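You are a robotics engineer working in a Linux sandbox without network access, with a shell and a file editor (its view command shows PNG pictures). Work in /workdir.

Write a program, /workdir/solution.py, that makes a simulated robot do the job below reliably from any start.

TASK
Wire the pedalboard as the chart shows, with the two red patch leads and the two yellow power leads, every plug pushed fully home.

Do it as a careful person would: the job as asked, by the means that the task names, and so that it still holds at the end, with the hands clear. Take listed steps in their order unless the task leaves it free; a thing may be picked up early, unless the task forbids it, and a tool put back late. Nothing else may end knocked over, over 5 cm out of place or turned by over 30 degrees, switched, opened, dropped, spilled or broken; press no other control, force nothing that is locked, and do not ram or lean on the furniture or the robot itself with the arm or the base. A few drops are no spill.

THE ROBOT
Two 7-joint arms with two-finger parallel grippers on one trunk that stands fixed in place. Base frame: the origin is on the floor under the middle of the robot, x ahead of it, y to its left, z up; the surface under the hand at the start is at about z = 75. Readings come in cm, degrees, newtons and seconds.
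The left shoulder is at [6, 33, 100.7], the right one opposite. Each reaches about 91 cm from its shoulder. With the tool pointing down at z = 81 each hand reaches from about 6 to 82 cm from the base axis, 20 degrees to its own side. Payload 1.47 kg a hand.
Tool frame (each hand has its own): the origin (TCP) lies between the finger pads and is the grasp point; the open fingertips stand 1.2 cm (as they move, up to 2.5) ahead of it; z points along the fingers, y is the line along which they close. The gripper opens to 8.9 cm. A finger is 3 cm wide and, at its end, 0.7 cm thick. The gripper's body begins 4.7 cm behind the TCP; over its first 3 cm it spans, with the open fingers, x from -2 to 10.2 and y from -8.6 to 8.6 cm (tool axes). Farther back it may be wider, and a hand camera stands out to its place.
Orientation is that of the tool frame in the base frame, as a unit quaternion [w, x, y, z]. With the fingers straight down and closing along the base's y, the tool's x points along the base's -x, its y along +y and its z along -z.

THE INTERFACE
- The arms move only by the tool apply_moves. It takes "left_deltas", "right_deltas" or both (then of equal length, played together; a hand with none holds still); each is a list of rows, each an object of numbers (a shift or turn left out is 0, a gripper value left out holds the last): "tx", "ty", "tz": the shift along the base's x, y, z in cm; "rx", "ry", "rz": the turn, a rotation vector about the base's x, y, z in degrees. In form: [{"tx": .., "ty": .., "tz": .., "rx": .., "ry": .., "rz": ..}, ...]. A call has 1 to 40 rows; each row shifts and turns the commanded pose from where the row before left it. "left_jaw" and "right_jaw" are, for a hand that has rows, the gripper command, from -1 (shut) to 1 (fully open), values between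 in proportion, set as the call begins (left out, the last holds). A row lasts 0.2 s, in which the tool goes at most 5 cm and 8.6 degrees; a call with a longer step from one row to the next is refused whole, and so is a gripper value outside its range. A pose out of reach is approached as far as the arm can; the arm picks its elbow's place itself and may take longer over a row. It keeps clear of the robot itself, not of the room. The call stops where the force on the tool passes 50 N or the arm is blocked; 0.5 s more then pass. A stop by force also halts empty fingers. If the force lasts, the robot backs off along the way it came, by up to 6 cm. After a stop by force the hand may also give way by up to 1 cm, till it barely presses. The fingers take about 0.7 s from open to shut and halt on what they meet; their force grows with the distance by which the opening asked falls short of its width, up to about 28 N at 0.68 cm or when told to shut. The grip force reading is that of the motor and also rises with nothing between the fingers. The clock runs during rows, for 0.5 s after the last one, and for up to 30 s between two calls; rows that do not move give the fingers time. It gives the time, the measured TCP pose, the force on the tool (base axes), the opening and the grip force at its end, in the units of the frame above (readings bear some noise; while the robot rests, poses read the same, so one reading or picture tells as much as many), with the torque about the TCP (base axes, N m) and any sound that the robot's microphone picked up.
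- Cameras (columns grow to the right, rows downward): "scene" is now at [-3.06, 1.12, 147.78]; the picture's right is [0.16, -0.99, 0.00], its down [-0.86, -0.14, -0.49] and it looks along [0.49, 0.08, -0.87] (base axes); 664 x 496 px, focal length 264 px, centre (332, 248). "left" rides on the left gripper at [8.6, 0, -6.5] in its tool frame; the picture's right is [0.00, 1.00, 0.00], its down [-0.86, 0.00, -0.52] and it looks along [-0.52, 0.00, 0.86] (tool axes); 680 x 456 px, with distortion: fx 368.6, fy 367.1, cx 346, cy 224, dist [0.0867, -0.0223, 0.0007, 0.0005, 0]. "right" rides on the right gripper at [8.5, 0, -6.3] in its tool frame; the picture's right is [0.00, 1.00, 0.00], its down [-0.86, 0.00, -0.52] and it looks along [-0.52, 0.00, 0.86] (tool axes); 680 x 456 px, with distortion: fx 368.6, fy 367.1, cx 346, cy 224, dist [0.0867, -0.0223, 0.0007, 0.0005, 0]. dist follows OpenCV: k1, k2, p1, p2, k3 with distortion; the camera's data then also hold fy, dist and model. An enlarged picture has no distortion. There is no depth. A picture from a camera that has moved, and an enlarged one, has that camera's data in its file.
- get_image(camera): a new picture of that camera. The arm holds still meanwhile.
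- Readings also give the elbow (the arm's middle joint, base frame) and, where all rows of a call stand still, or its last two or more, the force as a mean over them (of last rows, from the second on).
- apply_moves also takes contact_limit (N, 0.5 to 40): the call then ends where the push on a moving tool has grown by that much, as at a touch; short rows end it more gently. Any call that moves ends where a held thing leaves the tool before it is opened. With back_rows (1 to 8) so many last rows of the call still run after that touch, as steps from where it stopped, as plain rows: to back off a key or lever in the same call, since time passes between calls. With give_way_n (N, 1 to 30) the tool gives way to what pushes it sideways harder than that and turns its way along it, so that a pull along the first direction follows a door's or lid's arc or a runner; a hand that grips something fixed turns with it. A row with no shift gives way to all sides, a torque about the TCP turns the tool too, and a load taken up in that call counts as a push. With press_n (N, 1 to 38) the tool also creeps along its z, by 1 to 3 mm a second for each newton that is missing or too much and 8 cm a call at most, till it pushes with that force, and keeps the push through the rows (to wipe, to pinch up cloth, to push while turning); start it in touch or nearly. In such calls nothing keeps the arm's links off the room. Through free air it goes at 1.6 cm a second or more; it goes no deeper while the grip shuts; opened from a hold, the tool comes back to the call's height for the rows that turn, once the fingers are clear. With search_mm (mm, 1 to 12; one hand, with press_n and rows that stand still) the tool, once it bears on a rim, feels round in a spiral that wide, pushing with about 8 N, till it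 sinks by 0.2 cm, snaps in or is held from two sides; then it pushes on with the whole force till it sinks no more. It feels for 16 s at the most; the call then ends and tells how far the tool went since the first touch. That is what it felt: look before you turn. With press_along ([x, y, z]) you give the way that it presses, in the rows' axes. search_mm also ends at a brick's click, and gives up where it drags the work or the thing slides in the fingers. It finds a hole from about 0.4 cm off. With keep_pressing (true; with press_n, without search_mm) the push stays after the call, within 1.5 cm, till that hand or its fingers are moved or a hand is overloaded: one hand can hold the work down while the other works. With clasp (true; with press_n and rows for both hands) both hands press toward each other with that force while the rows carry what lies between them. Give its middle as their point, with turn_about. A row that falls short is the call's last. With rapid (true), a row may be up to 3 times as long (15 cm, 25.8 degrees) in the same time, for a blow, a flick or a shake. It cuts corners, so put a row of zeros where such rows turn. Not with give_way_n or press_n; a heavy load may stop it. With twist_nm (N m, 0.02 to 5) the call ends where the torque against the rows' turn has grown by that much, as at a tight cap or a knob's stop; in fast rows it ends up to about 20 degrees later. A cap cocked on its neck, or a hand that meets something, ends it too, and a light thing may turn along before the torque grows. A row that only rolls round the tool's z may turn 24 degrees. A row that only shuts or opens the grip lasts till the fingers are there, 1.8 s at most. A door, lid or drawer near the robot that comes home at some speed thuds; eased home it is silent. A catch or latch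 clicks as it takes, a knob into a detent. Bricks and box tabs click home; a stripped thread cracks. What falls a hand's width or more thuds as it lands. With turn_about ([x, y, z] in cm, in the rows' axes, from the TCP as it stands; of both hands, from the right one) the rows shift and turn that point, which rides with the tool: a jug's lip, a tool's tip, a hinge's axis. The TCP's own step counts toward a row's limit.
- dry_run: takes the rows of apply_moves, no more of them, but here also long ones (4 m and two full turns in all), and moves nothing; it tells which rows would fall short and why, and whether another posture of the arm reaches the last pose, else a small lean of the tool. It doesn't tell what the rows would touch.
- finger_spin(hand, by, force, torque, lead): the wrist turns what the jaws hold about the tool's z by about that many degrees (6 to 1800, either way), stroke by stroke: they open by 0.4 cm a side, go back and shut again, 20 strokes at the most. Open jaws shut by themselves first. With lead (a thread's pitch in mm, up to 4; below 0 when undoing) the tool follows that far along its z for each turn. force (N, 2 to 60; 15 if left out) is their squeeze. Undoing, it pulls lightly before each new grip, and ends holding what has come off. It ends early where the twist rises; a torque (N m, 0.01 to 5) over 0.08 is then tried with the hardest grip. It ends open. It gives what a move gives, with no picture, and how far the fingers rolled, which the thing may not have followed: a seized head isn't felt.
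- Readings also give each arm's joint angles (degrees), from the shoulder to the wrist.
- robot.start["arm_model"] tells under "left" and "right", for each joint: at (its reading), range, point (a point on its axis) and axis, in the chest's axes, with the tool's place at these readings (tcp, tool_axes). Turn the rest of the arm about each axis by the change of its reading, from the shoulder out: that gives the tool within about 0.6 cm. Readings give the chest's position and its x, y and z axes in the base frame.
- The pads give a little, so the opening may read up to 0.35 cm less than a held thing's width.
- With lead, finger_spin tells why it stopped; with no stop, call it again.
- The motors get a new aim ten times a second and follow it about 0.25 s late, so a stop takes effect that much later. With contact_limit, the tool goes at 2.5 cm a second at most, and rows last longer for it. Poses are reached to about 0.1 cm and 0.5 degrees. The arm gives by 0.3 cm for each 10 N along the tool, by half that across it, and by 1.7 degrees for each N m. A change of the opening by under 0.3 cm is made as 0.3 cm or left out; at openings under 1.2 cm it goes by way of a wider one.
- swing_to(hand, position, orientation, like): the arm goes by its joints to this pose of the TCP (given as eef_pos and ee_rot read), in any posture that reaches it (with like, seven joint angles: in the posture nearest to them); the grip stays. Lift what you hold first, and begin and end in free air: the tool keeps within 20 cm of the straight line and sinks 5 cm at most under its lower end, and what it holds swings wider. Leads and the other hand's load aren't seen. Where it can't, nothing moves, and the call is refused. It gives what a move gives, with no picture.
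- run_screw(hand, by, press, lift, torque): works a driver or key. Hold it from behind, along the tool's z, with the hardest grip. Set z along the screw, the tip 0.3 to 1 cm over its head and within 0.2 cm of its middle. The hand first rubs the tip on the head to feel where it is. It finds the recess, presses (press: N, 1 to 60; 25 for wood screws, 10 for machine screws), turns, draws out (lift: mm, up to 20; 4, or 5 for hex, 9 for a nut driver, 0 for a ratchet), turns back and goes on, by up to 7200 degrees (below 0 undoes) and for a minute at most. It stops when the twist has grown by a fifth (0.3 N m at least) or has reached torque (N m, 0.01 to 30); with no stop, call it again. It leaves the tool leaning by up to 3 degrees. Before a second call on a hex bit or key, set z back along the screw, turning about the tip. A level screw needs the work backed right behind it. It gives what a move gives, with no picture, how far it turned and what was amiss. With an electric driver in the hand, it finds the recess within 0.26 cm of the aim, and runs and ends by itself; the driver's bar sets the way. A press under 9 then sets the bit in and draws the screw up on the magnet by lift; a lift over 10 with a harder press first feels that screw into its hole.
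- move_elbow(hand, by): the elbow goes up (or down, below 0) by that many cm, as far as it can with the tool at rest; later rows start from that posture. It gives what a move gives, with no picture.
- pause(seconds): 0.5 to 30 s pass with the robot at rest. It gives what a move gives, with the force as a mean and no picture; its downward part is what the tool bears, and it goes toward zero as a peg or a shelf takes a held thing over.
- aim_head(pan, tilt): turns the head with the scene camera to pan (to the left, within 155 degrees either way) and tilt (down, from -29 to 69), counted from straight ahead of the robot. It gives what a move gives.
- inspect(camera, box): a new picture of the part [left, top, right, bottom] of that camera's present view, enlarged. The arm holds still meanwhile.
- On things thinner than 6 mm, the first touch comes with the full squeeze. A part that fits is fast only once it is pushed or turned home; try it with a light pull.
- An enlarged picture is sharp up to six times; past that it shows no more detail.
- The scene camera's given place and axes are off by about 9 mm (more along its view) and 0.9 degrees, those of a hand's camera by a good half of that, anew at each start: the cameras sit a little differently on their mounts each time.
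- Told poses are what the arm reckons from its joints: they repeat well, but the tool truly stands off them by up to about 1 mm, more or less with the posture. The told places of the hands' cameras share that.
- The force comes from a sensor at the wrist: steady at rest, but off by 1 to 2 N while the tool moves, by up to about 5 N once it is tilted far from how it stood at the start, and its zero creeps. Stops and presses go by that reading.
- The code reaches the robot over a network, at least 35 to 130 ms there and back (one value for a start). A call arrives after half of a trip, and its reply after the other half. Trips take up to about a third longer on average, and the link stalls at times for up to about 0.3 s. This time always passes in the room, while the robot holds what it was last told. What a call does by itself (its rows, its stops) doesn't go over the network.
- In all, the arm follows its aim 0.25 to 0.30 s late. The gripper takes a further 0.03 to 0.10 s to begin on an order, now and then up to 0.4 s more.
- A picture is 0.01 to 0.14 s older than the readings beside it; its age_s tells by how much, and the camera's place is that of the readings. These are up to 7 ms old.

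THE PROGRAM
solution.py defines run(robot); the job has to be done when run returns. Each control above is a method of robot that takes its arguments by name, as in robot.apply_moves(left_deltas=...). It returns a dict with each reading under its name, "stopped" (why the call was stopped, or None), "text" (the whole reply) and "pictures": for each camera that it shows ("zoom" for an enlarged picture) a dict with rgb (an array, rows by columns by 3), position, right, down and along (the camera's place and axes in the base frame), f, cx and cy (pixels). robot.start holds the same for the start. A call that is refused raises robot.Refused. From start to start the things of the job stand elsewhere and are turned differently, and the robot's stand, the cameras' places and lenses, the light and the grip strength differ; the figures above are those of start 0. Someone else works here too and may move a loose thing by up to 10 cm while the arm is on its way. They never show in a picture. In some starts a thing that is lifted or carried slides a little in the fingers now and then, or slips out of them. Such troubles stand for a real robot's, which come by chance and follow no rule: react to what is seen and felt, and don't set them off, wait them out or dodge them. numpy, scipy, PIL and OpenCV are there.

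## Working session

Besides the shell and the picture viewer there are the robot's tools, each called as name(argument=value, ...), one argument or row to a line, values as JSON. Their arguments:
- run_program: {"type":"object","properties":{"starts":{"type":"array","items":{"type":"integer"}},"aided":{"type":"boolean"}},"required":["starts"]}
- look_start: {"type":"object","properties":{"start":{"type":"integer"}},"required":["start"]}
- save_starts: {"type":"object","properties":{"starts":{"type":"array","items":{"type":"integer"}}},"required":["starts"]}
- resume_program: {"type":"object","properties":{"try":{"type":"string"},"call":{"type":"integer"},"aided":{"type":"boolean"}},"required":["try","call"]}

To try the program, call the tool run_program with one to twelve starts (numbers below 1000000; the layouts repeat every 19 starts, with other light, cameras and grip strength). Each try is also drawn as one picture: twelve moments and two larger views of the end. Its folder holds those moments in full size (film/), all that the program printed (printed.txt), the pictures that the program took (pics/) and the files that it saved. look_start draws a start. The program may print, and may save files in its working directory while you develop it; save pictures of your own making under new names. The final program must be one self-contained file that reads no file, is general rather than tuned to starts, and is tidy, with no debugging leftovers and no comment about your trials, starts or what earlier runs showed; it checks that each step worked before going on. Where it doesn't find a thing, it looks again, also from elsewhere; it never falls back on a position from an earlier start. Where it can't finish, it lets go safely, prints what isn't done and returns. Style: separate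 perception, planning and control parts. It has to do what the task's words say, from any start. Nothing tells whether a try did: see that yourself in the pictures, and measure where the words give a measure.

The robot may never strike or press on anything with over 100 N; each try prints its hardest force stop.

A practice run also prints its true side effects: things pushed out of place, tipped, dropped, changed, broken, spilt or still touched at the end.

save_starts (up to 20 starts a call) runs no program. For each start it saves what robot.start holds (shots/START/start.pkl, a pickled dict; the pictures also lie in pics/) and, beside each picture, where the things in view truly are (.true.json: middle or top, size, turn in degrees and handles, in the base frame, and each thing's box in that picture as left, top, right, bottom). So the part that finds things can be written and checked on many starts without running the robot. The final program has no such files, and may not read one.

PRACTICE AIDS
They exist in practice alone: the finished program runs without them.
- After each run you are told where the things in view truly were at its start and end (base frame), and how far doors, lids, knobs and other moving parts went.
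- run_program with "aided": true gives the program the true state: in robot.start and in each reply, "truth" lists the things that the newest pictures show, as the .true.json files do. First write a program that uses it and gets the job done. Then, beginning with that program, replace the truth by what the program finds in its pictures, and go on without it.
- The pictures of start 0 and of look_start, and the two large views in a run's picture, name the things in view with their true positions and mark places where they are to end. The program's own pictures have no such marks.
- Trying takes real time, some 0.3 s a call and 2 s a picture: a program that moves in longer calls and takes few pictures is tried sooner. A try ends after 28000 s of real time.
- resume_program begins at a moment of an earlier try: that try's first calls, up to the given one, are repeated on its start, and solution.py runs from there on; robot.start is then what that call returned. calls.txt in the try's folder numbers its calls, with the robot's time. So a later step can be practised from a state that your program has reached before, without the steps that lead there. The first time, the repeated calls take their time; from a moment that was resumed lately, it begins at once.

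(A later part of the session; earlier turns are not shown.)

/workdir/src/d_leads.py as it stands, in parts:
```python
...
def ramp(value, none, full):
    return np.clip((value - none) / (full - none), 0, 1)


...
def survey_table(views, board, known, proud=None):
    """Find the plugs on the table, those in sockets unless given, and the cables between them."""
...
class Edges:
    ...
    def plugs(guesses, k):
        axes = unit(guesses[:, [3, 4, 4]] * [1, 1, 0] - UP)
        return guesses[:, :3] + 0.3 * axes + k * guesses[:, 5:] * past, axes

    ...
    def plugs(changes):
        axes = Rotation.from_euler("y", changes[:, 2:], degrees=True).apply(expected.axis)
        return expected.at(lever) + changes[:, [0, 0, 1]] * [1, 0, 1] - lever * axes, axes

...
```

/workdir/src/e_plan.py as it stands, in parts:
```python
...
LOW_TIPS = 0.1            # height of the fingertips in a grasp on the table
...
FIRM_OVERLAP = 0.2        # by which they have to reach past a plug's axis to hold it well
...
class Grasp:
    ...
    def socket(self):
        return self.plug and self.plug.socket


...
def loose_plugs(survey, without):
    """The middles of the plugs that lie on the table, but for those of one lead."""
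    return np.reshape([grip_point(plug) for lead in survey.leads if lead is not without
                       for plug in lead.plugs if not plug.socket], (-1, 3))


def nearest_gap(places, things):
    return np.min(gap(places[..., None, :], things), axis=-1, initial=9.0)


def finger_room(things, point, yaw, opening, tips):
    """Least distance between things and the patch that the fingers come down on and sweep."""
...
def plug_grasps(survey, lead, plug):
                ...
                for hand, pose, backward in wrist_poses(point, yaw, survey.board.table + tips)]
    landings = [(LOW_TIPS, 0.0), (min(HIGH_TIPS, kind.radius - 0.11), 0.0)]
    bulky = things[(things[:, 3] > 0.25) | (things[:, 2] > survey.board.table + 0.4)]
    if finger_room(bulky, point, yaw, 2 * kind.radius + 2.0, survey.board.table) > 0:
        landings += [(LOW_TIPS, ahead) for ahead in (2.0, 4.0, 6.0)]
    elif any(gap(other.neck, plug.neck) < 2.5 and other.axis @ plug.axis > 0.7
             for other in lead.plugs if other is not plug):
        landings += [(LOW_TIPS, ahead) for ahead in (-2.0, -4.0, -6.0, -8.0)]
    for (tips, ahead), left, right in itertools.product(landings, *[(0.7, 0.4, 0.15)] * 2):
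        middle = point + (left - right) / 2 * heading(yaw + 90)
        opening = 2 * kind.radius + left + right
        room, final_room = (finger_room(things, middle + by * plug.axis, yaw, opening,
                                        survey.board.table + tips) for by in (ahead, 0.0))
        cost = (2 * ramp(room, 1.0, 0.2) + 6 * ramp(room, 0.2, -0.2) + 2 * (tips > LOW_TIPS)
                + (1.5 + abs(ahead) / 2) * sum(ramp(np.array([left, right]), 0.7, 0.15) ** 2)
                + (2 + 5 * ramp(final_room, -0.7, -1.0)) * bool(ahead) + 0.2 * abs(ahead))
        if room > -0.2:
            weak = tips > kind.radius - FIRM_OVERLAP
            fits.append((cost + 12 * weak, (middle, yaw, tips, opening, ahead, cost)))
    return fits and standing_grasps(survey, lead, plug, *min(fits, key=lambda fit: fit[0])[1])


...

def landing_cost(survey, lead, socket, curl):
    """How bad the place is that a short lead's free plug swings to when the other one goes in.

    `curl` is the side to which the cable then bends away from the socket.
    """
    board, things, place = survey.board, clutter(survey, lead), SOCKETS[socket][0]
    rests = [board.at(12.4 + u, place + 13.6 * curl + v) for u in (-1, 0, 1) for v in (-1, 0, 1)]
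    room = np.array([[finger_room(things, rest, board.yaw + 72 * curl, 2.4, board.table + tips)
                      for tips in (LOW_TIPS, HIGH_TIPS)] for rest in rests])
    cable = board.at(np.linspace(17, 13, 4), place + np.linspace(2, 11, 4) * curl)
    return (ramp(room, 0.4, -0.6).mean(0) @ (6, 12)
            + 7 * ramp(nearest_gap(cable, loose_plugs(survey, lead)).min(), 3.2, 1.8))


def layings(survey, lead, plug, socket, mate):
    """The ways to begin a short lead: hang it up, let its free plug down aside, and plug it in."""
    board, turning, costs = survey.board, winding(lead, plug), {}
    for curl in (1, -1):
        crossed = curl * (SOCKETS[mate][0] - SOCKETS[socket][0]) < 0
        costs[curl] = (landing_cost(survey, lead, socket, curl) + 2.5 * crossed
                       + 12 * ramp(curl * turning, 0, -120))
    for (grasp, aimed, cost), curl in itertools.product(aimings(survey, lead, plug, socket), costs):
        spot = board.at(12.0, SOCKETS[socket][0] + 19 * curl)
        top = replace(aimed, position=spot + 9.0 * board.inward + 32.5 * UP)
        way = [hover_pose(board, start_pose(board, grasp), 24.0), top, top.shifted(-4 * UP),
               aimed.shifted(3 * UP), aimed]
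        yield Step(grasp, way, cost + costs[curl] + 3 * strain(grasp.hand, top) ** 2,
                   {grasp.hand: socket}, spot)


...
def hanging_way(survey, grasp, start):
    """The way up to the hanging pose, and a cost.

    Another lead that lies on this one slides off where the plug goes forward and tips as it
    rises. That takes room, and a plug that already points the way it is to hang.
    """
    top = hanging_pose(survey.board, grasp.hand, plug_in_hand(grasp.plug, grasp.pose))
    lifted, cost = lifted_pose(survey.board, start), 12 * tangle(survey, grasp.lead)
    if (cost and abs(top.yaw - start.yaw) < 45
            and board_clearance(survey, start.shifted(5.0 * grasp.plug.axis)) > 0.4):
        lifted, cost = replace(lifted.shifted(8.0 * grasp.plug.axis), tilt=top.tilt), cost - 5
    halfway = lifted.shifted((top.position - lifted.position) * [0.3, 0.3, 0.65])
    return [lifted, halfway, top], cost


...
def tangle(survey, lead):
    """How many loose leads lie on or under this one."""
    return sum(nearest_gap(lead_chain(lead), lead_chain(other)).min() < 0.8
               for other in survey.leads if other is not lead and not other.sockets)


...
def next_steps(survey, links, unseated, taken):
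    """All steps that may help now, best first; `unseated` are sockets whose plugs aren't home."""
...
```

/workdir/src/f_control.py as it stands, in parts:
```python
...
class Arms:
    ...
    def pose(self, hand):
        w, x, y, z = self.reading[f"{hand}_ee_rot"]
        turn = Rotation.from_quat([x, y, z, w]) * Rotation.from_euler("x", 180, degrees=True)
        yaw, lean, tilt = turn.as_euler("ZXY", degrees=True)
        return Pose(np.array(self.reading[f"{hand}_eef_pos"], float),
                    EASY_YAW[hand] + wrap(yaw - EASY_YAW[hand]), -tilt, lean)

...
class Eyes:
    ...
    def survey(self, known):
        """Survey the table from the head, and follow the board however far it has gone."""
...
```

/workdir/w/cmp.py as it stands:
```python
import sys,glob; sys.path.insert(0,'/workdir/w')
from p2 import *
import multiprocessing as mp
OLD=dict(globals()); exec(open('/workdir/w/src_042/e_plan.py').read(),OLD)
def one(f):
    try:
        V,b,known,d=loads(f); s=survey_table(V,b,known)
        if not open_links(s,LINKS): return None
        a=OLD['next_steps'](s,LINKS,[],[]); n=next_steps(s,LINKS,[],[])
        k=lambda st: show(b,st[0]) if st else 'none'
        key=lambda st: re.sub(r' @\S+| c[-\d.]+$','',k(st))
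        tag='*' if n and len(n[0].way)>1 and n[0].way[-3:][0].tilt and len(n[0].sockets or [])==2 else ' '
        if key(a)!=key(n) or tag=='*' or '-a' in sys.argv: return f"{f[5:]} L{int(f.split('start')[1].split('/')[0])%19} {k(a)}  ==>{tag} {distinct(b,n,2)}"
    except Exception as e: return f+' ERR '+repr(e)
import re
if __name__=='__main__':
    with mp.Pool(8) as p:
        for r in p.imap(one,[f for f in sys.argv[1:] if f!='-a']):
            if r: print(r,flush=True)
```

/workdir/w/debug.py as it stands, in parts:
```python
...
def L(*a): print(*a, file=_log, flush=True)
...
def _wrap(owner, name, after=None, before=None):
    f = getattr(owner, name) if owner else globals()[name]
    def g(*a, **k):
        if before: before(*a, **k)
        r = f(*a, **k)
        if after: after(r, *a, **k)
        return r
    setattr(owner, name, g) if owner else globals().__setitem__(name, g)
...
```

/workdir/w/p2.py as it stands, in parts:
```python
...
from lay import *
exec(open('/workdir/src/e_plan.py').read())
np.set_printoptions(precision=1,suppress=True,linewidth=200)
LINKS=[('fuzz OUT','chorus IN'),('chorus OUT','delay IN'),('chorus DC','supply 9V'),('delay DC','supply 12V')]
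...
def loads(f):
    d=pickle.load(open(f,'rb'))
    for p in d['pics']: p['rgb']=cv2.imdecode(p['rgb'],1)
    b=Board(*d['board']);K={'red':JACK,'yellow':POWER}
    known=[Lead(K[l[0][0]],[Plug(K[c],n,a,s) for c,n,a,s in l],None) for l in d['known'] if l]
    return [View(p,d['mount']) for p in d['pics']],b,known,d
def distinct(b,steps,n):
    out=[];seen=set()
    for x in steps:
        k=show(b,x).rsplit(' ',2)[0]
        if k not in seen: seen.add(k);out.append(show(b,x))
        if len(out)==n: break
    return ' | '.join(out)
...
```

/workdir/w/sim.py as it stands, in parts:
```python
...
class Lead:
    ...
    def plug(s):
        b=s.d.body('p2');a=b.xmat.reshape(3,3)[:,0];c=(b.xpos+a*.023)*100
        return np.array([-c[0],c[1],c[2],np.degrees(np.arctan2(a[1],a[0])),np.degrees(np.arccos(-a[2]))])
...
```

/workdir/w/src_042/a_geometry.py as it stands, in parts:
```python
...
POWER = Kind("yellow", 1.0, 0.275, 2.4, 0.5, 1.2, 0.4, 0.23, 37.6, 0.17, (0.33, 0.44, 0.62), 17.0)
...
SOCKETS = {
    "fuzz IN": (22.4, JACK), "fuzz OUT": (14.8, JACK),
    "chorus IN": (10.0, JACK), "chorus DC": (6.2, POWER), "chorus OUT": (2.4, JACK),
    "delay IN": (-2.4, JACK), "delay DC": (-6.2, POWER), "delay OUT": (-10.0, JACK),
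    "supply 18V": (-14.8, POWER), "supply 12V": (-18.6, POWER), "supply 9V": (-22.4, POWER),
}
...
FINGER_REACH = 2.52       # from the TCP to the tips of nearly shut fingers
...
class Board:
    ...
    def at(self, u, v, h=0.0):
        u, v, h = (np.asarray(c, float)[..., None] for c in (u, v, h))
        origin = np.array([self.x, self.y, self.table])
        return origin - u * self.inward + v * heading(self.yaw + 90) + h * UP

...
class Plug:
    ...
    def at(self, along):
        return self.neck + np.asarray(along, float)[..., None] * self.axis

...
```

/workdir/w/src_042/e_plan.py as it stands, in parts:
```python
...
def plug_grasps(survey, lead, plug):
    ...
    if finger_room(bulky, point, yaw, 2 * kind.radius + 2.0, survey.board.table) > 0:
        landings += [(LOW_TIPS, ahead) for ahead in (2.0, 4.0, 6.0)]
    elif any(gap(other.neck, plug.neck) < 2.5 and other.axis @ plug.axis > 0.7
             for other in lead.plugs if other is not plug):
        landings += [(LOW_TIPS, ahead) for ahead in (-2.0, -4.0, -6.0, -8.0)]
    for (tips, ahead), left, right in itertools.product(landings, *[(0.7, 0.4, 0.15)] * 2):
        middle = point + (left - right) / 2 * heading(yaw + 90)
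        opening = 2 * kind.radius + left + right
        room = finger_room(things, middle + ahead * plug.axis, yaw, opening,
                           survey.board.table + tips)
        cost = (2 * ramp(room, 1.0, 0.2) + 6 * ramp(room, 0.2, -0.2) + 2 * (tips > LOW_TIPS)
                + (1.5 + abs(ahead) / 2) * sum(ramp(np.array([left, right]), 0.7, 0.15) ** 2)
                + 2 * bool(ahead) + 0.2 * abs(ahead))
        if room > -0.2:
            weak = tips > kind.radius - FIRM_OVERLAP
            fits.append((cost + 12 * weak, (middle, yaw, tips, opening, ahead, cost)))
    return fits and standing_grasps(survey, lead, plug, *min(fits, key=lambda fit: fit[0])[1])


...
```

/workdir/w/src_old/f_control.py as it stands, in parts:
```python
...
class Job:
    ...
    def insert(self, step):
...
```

```bash
cd /workdir && kill -- -$(cat /tmp/bash_jobs.1000/118f7522b28a/pid); cat /tmp/bash_jobs.1000/118f7522b28a/stdout | tail -30; grep -n -e '^STEP y' -e '^SURVEY' runs/044_start{306,325,382,401}/log.txt | cut -c1-200 | grep -B1 'STEP y' | grep -v '^--' | cut -c1-175 | head -40
```

```text
2
import sys,time; sys.path.insert(0,'/workdir/w')
from data import *
for f in ('a_geometry','b_board','c_chart','d_leads'): exec(open(f'/workdir/src/{f}.py').read())
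C=pickle.load(open('/workdir/w/cal19.pkl','rb'))
def layout(n):
    L=load(n);b=Board(*C[n]['board']);V=[View(p,C[n]['scene']) for t,r,p in L if t=='tile']
    return V,b
def plan_view(V,b,step=.16):
    u,v=np.arange(-3,30,step),np.arange(40,-38,-step);P=b.at(u[:,None],v[None],.45)
    im=np.zeros(P.shape,np.float32);best=np.zeros(P.shape[:2])
    for x in V:
        m=x.margin(P);c=x.sample(P);c*=105/max(np.median(c[m>0]),40);im[m>best]=c[m>best];best=np.maximum(best,m)
    return np.clip(im,0,255).astype(np.uint8),lambda u,v:(int((40-v)/step),int((u+3)/step))
if __name__=='__main__':
  ims=[]
  for n in range(19):
    if n not in C: continue
    V,b=layout(n);im,px=plan_view(V,b)
    for v0,c in ((14.8,1),(10,1),(2.4,-1),(-2.4,-1)): cv2.line(im,px(12.2,v0+c*12.3),px(10.3,v0+c*18),(0,255,255),1)
    cv2.putText(im,str(n),(5,25),0,.9,(255,255,255),2);ims.append(im)
  sheet(ims,4)
039_start154 039_start192 039_start228 039_start230 039_start233 039_start249 040_start266 040_start267 040_start268 040_start269 040_start270 040_start271 040_start272 040_start273 040_start274 040_start275 040_start276 040_start277 041_start266 041_start274 041_start275 041_start277 042_start278 042_start279 042_start280 042_start281 042_start282 042_start283 042_start284 042_start286 042_start287 042_start288 042_start289 042_start295 044_start306 044_start325 044_start344 044_start363 044_start382 044_start401 runs/044_start306/log.txt:43:SURVEY 6 call 215 t 417.9 board 47.57 -2.77 1.26 ['r:fuzz OUT-chorus IN', 'r:chorus OUT-delay IN', 'y:(23.2,-5.1,-86)-(24.6,-5.4,-84)', 'y:(23.4,1
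runs/044_start306/log.txt:44:STEP y pinch(19.5,-5.9) left -56/1.4 -> TOW (13.7,-7.5)    c21.3
runs/044_start306/log.txt:50:SURVEY 7 call 232 t 451.8 board 47.57 -2.77 1.26 ['r:fuzz OUT-chorus IN', 'r:chorus OUT-delay IN', 'y:(23.5,-4.3,-75)-(24.6,-5.5,-85)', 'y:(22.7,-
runs/044_start306/log.txt:51:STEP y pinch(18.6,-7.8) left -55/1.4 -> TOW (15.7,-8.6)    c19.2
runs/044_start306/log.txt:55:SURVEY 8 call 251 t 486.6 board 47.57 -2.77 1.26 ['r:fuzz OUT-chorus IN', 'r:chorus OUT-delay IN', 'y:(23.1,-4.5,-84)-(24.6,-5.5,-85)', 'y:(25.2,-
runs/044_start306/log.txt:56:STEP y (25.2,-0.0,103) left 105/1.8 AHEAD6.0 -> delay DC+supply 12V HANG w-183 @(18.8,7.2)  c24.6
runs/044_start306/log.txt:62:SURVEY 9 call 268 t 524.3 board 47.57 -2.77 1.26 ['r:fuzz OUT-chorus IN', 'r:chorus OUT-delay IN', 'y:(23.3,-2.8,110)-(20.9,-2.8,108)', 'y:(22.4,-
runs/044_start306/log.txt:63:STEP y pinch(17.4,-9.7) left -54/1.4 -> TOW (14.5,-10.5)    c21.5
runs/044_start306/log.txt:67:SURVEY 10 call 284 t 555.6 board 47.57 -2.77 1.26 ['r:fuzz OUT-chorus IN', 'r:chorus OUT-delay IN', 'y:(23.2,-3.0,110)-(18.9,-4.0,124)', 'y:(22.3,
runs/044_start306/log.txt:68:STEP y (18.9,-4.0,124) right 125/1.8 -> chorus DC+supply 9V HANG w189 @(19.0,-0.8)  c16.9
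runs/044_start306/log.txt:81:SURVEY 11 call 351 t 709.2 board 47.57 -2.77 1.26 ['r:fuzz OUT-chorus IN', 'r:chorus OUT-delay IN', 'y:chorus DC-supply 9V', 'y:(19.5,-6.2,-54)-(1
runs/044_start306/log.txt:82:STEP y (18.3,-5.1,-66) left -64/2.1 AHEAD-4.0 -> delay DC+supply 12V HANG w-193 @(18.8,7.2)  c5.9
runs/044_start325/log.txt:43:SURVEY 6 call 212 t 424.8 board 47.57 -2.77 1.20 ['r:fuzz OUT-chorus IN', 'r:chorus OUT-delay IN', 'y:(24.2,1.4,88)-(18.2,1.1,88)', 'y:(20.4,-5.7,
runs/044_start325/log.txt:44:STEP y (20.4,-5.7,-112) left -111/2.1 -> chorus DC+supply 9V HANG w-199 @(18.9,7.2)  c13.9
runs/044_start325/log.txt:57:SURVEY 7 call 280 t 587.7 board 47.57 -2.77 1.20 ['r:fuzz OUT-chorus IN', 'r:chorus OUT-delay IN', 'y:chorus DC-supply 9V', 'y:(17.1,2.6,67)-(14.9
runs/044_start325/log.txt:58:STEP y (17.1,2.6,67) left 68/2.4 AHEAD-6.0 -> delay DC+supply 12V HANG w-184 @(18.9,7.2)  c3.2
runs/044_start382/log.txt:43:SURVEY 6 call 210 t 416.2 board 47.66 -2.71 1.48 ['r:fuzz OUT-chorus IN', 'r:chorus OUT-delay IN', 'y:(19.8,-5.9,-105)-(25.0,-5.6,-96)', 'y:(24.2,
runs/044_start382/log.txt:44:STEP y (19.8,-5.9,-105) left -103/2.4 AHEAD4.0 -> chorus DC+supply 9V HANG w-190 @(18.8,7.2)  c17.2
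runs/044_start382/log.txt:57:SURVEY 7 call 277 t 578.6 board 47.66 -2.71 1.48 ['r:fuzz OUT-chorus IN', 'r:chorus OUT-delay IN', 'y:chorus DC-supply 9V', 'y:(24.2,1.5,91)-(21.3
runs/044_start382/log.txt:58:STEP y (21.3,1.2,104) right 105/2.1 -> delay DC+supply 12V HANG w193 @(19.0,-0.8)  c2.7
runs/044_start401/log.txt:43:SURVEY 6 call 217 t 432.1 board 47.57 -2.80 1.23 ['r:fuzz OUT-chorus IN', 'r:chorus OUT-delay IN', 'y:(20.0,-5.8,-108)-(25.0,-5.6,-96)', 'y:(24.2,
runs/044_start401/log.txt:44:STEP y (20.0,-5.8,-108) left -107/1.8 -> chorus DC+supply 9V HANG w-194 @(18.8,7.2)  c17.1
runs/044_start401/log.txt:57:SURVEY 7 call 281 t 592.4 board 47.57 -2.80 1.23 ['r:fuzz OUT-chorus IN', 'r:chorus OUT-delay IN', 'y:chorus DC-supply 9V', 'y:(16.0,2.9,52)-(14.5
runs/044_start401/log.txt:58:STEP y (16.0,2.9,52) left 53/2.4 AHEAD-6.0 -> delay DC+supply 12V HANG w-192 @(18.8,7.2)  c3.2
```

```bash
cd /workdir && python3 - <<'E'
def sub(f,a,b):
    s=open(f).read(); assert s.count(a)==1,(f,a,s.count(a)); open(f,'w').write(s.replace(a,b))
D,E,F='src/d_leads.py','src/e_plan.py','src/f_control.py'
sub(E,'''def landing_cost(survey, lead, socket, curl):
    """How bad the place is that a short lead's free plug swings to when the other one goes in.

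    `curl` is the side to which the cable then bends away from the socket.
    """
''','''def bend_room(survey, lead, socket, curl):
    """How far from other leads' plugs the bend of a short lead lies once one end is in.

    `curl` is the side to which the cable then bends away from the socket.
    """
    bend = survey.board.at(np.linspace(17, 13, 4), SOCKETS[socket][0] + np.linspace(2, 11, 4) * curl)
    return nearest_gap(bend, loose_plugs(survey, lead)).min()


def laying_spot(survey, lead, socket, curl):
    """Where its free plug is let down: further aside where a slack bend would brush other plugs."""
    place, tight = SOCKETS[socket][0], ramp(bend_room(survey, lead, socket, curl), 5.5, 4.0)
    return survey.board.at(12.0, place + (19 + tight * np.clip(11 - place * curl, 0, 5)) * curl)


def landing_cost(survey, lead, socket, curl):
    """How bad the place is that the free plug swings to when the other one goes in."""
''')
sub(E,'''    cable = board.at(np.linspace(17, 13, 4), place + np.linspace(2, 11, 4) * curl)
    return (ramp(room, 0.4, -0.6).mean(0) @ (6, 12)
            + 7 * ramp(nearest_gap(cable, loose_plugs(survey, lead)).min(), 3.2, 1.8))
''','''    return (ramp(room, 0.4, -0.6).mean(0) @ (6, 12)
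            + 7 * ramp(bend_room(survey, lead, socket, curl), 3.2, 1.8))
''')
sub(E,'''        spot = board.at(12.0, SOCKETS[socket][0] + 19 * curl)
''','''        spot = laying_spot(survey, lead, socket, curl)
''')
sub(E,'''    bend = survey.board.at(np.linspace(17, 13, 4), SOCKETS[socket][0] + np.linspace(2, 11, 4) * curl)
    return nearest_gap(bend, loose_plugs(survey, lead)).min()''','''    along = SOCKETS[socket][0] + np.linspace(2, 11, 4) * curl
    bend = survey.board.at(np.linspace(17, 13, 4), along)
    return nearest_gap(bend, loose_plugs(survey, lead)).min()''')
E
sed -i 's/mp.Pool(8)/mp.Pool(2)/' w/cmp.py; awk 'length>100' src/*.py; time OMP_NUM_THREADS=1 timeout 170 python3 w/cmp.py -a runs/044_start{325,382,401}/sv0[46].pkl runs/044_start306/sv0[468].pkl runs/046_start{116,154,173,40,59,97}/sv04.pkl runs/048_start2/sv02.pkl
```

```text
044_start325/sv04.pkl L2 r(10,-14,107)>delay IN @(12,-21) r108/2.8 c4.0  ==>  r(10,-14,107)>delay IN @(12,-26) r108/2.8 c4.0 | r(10,-14,107)>chorus OUT @(12,-22) r108/2.8 c8.2
044_start325/sv06.pkl L2 y(20,-6,-112)>choru @(19,7) l-111/2.1 c13.9  ==>* y(18,1,88)>delay @(19,7) l90/1.8+4.0 c27.4 | y(20,-6,-112)>delay @(19,7) l-111/2.1 c28.8
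044_start382/sv04.pkl L2 r(10,-14,106)>delay IN @(12,-21) r108/2.8 c3.7  ==>  r(10,-14,106)>delay IN @(12,-26) r108/2.8 c3.7 | r(10,-14,106)>chorus OUT @(12,-22) r108/2.8 c8.2
044_start382/sv06.pkl L2 y(20,-6,-105)>choru @(19,7) l-104/2.4+4.0 c17.2  ==>* y(18,1,88)>delay @(19,7) l90/1.8+4.0 c27.5 | y(18,1,88)>delay @(19,-1) r90/1.8+4.0 c29.1
044_start401/sv04.pkl L2 r(10,-14,106)>delay IN @(12,-21) r108/2.8 c4.0  ==>  r(10,-14,106)>delay IN @(12,-26) r108/2.8 c4.0 | r(10,-14,106)>chorus OUT @(12,-22) r108/2.8 c8.2
044_start401/sv06.pkl L2 y(20,-6,-108)>choru @(19,7) l-108/1.8 c17.1  ==>* y(18,1,88)>delay @(19,7) l90/2.1+6.0 c28.5 | y(20,-6,-108)>delay @(19,7) l-108/1.8 c29.8
044_start306/sv04.pkl L2 r(10,-14,106)>delay IN @(12,-21) r108/2.8 c3.7  ==>  r(10,-14,106)>delay IN @(12,-26) r108/2.8 c3.7 | r(10,-14,106)>chorus OUT @(12,-22) r108/2.8 c8.2
044_start306/sv06.pkl L2 ypinch(20,-6)>TOW(14,-8) l-57/1.4 c21.3  ==>  ypinch(20,-6)>TOW(14,-8) l-57/1.4 c21.3 | ypinch(21,-4)>TOW(15,-6) l-53/1.4 c24.2
044_start306/sv08.pkl L2 y(25,-0,103)>delay @(19,7) l105/1.8+6.0 c24.6  ==>  y(21,0,109)^>TOW(18,2) l-70/2.4 c15.4 | ypinch(18,-7)>TOW(16,-7) l-65/1.4 c15.7
046_start116/sv04.pkl L2 rpinch(8,16)>TOW(8,22) l-125/1.4 c9.4  ==>  rpinch(8,16)>TOW(8,22) l-125/1.4 c9.4 | rpinch(6,17)>TOW(6,23) l-163/1.4 c9.6
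046_start154/sv04.pkl L2 rpinch(8,16)>TOW(7,20) l-133/1.4 c9.4  ==>  rpinch(8,16)>TOW(7,20) l-133/1.4 c9.4 | rpinch(6,17)>TOW(6,23) l-165/1.4 c9.9
046_start173/sv04.pkl L2 rpinch(8,16)>TOW(7,22) l-133/1.4 c9.5  ==>  rpinch(8,16)>TOW(7,22) l-133/1.4 c9.5 | rpinch(9,15)>TOW(10,22) l-113/1.4 c10.0
046_start40/sv04.pkl L2 rpinch(8,16)>TOW(6,22) l-135/1.4 c9.3  ==>  rpinch(8,16)>TOW(6,22) l-135/1.4 c9.3 | rpinch(9,13)>TOW(11,23) l-100/1.4 c10.0
046_start59/sv04.pkl L2 rpinch(8,16)>TOW(8,20) l-132/1.4 c9.6  ==>  rpinch(8,16)>TOW(8,20) l-132/1.4 c9.6 | rpinch(9,14)>TOW(9,24) l-107/1.4 c9.9
046_start97/sv04.pkl L2 rpinch(8,16)>TOW(8,22) l-129/1.4 c9.6  ==>  rpinch(8,16)>TOW(8,22) l-129/1.4 c9.6 | rpinch(9,12)>TOW(9,22) l-101/1.4 c9.8
048_start2/sv02.pkl L2 r(11,7,-103)>chorus IN @(12,29) l-103/2.8 c0.4  ==>  r(11,7,-103)>chorus IN @(12,29) l-103/2.8 c0.4 | r(11,7,-103)>fuzz OUT @(12,34) l-103/2.8 c3.1
real	0m31.828s
user	0m59.141s
sys	0m1.876s
```

```bash
cd /workdir && python3 - <<'E'
def sub(f,a,b):
    s=open(f).read(); assert s.count(a)==1,(f,a,s.count(a)); open(f,'w').write(s.replace(a,b))
D,E,F='src/d_leads.py','src/e_plan.py','src/f_control.py'
sub(E,'''        room, final_room = (finger_room(things, middle + by * plug.axis, yaw, opening,
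                                        survey.board.table + tips) for by in (ahead, 0.0))
''','''        room = finger_room(things, middle + ahead * plug.axis, yaw, opening,
                           survey.board.table + tips)
''')
sub(E,'''                + (2 + 5 * ramp(final_room, -0.7, -1.0)) * bool(ahead) + 0.2 * abs(ahead))
        if room > -0.2:
            weak = tips > kind.radius - FIRM_OVERLAP
            fits.append((cost + 12 * weak, (middle, yaw, tips, opening, ahead, cost)))
''','''                + 2 * bool(ahead) + 0.2 * abs(ahead))
        if room > -0.2:
            weak = tips > kind.radius - FIRM_OVERLAP
            fits.append((cost + 12 * weak,
                         (middle, yaw, tips, opening, ahead, cost + wedging * (ahead > 0))))
''')
sub(E,'''    for (tips, ahead), left, right in itertools.product(landings,''','''    wedged = finger_room(things, point, yaw, 2 * kind.radius + 0.8, survey.board.table + LOW_TIPS)
    wedging = 5 * ramp(wedged, -0.7, -1.0)
    for (tips, ahead), left, right in itertools.product(landings,''')
E
cat > /tmp/t.py <<'E'
import sys,glob; sys.path.insert(0,'/workdir/w')
from p2 import *
import multiprocessing as mp
def one(f):
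    V,b,known,d=loads(f); s=survey_table(V,b,known)
    s=replace(s,leads=[l for l in s.leads if l.kind is POWER or l.sockets])
    return f[5:18]+' '+distinct(b,next_steps(s,LINKS[2:],[],[]),4)
with mp.Pool(2) as p: print('\n'.join(p.map(one,sorted(glob.glob('runs/046_start1*/sv04.pkl')+glob.glob('runs/046_start[459]*/sv04.pkl'))+[f'runs/044_start{n}/sv06.pkl' for n in (325,382,401,306)]+['runs/044_start306/sv08.pkl'])))
E
OMP_NUM_THREADS=1 timeout 170 python3 /tmp/t.py
```

```text
046_start116/ y(19,-6,-97)>choru @(19,-1) r-96/2.1+6.0 c23.5 | y(19,-6,-97)>choru @(19,7) l-96/2.1+6.0 c24.5 | y(19,-6,-97)>choruB @(19,-1) r84/2.1+6.0 c26.9 | y(19,-6,-97)>choruB @(19,7) l84/2.1+6.0 c28.7
046_start135/ y(20,-6,-109)>choru @(19,7) l-108/2.1 c17.6 | y(20,-6,-109)>choru @(19,-1) r-108/2.1 c17.9 | y(20,-6,-109)>choruB @(19,-1) r72/2.1 c20.5 | y(20,-6,-109)>choruB @(19,7) l72/2.1 c21.6
046_start154/ y(19,-6,-96)>choru @(19,-1) r-95/2.1+6.0 c21.2 | y(19,-6,-96)>choru @(19,7) l-95/2.1+6.0 c22.1 | y(19,-6,-96)>choruB @(19,-1) r85/2.1+6.0 c24.5 | y(19,-6,-96)>choruB @(19,7) l85/2.1+6.0 c26.3
046_start173/ y(19,-6,-96)>choru @(19,-1) r-95/2.1+6.0 c20.6 | y(19,-6,-96)>choru @(19,7) l-95/2.1+6.0 c21.6 | y(19,-6,-96)>choruB @(19,-1) r85/2.1+6.0 c24.0 | y(19,-6,-96)>choruB @(19,7) l85/2.1+6.0 c25.8
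046_start40/s y(19,-6,-95)>choru @(19,-1) r-95/2.1+6.0 c21.9 | y(19,-6,-95)>choru @(19,7) l-95/2.1+6.0 c22.9 | y(19,-6,-95)>choruB @(19,-1) r85/2.1+6.0 c25.3 | y(19,-6,-95)>choruB @(19,7) l85/2.1+6.0 c27.1
046_start59/s y(19,-6,-95)>choru @(19,-1) r-94/2.1+6.0 c22.5 | y(19,-6,-95)>choru @(19,7) l-94/2.1+6.0 c23.5 | y(19,-6,-95)>choruB @(19,-1) r86/2.1+6.0 c25.9 | y(25,-6,-96)>choru @(19,-1) r-95/2.1+6.0 c26.3
046_start97/s y(19,-6,-96)>choru @(19,-1) r-95/2.1+6.0 c20.5 | y(19,-6,-96)>choru @(19,7) l-95/2.1+6.0 c21.5 | y(19,-6,-96)>choruB @(19,-1) r85/2.1+6.0 c23.9 | y(19,-6,-96)>choruB @(19,7) l85/2.1+6.0 c25.7
044_start325/ y(20,-6,-112)>choru @(19,7) l-111/2.1 c17.9 | y(20,-6,-112)>choru @(19,-1) r-111/2.1 c18.5 | y(20,-6,-112)>choruB @(19,-1) r69/2.1 c20.8 | y(20,-6,-112)>choruB @(19,7) l69/2.1 c21.9
044_start382/ y(20,-6,-105)>choru @(19,-1) r-104/2.4+4.0 c20.9 | y(20,-6,-105)>choru @(19,7) l-104/2.4+4.0 c21.2 | y(20,-6,-105)>choruB @(19,-1) r76/2.4+4.0 c23.8 | y(20,-6,-105)>choruB @(19,7) l76/2.4+4.0 c25.2
044_start401/ y(20,-6,-108)>choru @(19,7) l-108/1.8 c21.1 | y(20,-6,-108)>choru @(19,-1) r-108/1.8 c21.3 | y(20,-6,-108)>choruB @(19,-1) r72/1.8 c23.9 | y(20,-6,-108)>choruB @(19,7) l72/1.8 c25.1
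044_start306/ ypinch(20,-6)>TOW(14,-8) l-57/1.4 c21.3 | ypinch(21,-4)>TOW(15,-6) l-53/1.4 c24.2 | ypinch(19,-8)>TOW(11,-10) l-64/1.4 c24.4 | ypinch(18,-9)>TOW(10,-12) l-63/1.4 c24.4
044_start306/ y(25,-0,103)>delay @(19,7) l105/1.8+6.0 c28.6 | y(25,-0,103)>delayB @(19,7) l-75/1.8+6.0 c31.4 | y(25,-0,103)>choru @(19,7) l105/1.8+6.0 c32.9 | ypinch(21,7)>TOW(17,9) l-108/1.4 c35.1
```

```bash
cd /workdir && python3 - <<'E'
def sub(f,a,b):
    s=open(f).read(); assert s.count(a)==1,(f,a,s.count(a)); open(f,'w').write(s.replace(a,b))
E='src/e_plan.py'
sub(E,"12 * tangle(survey, grasp.lead)","10 * tangle(survey, grasp.lead)")
sub(E,"tilt=top.tilt), cost - 5","tilt=top.tilt), cost - 8")
E
cat >> w/debug.py <<'E'
_wrap(Hands, "slide_in", lambda r, self, hand, *a: L("  slid", "%.2f" % (self.arms.pose(hand).position[2] - FINGER_REACH - self.eyes.board.table)))
_wrap(None, "without_loops", before=lambda *a: L("  LASTRESORT"))
E
./build.sh; awk 'length>100' src/*.py; tail -3 runs/043_start306/calls.txt
```

```text
2337 solution.py
288 582.4 s inspect
289 582.4 s inspect
290 582.5 s inspect
```

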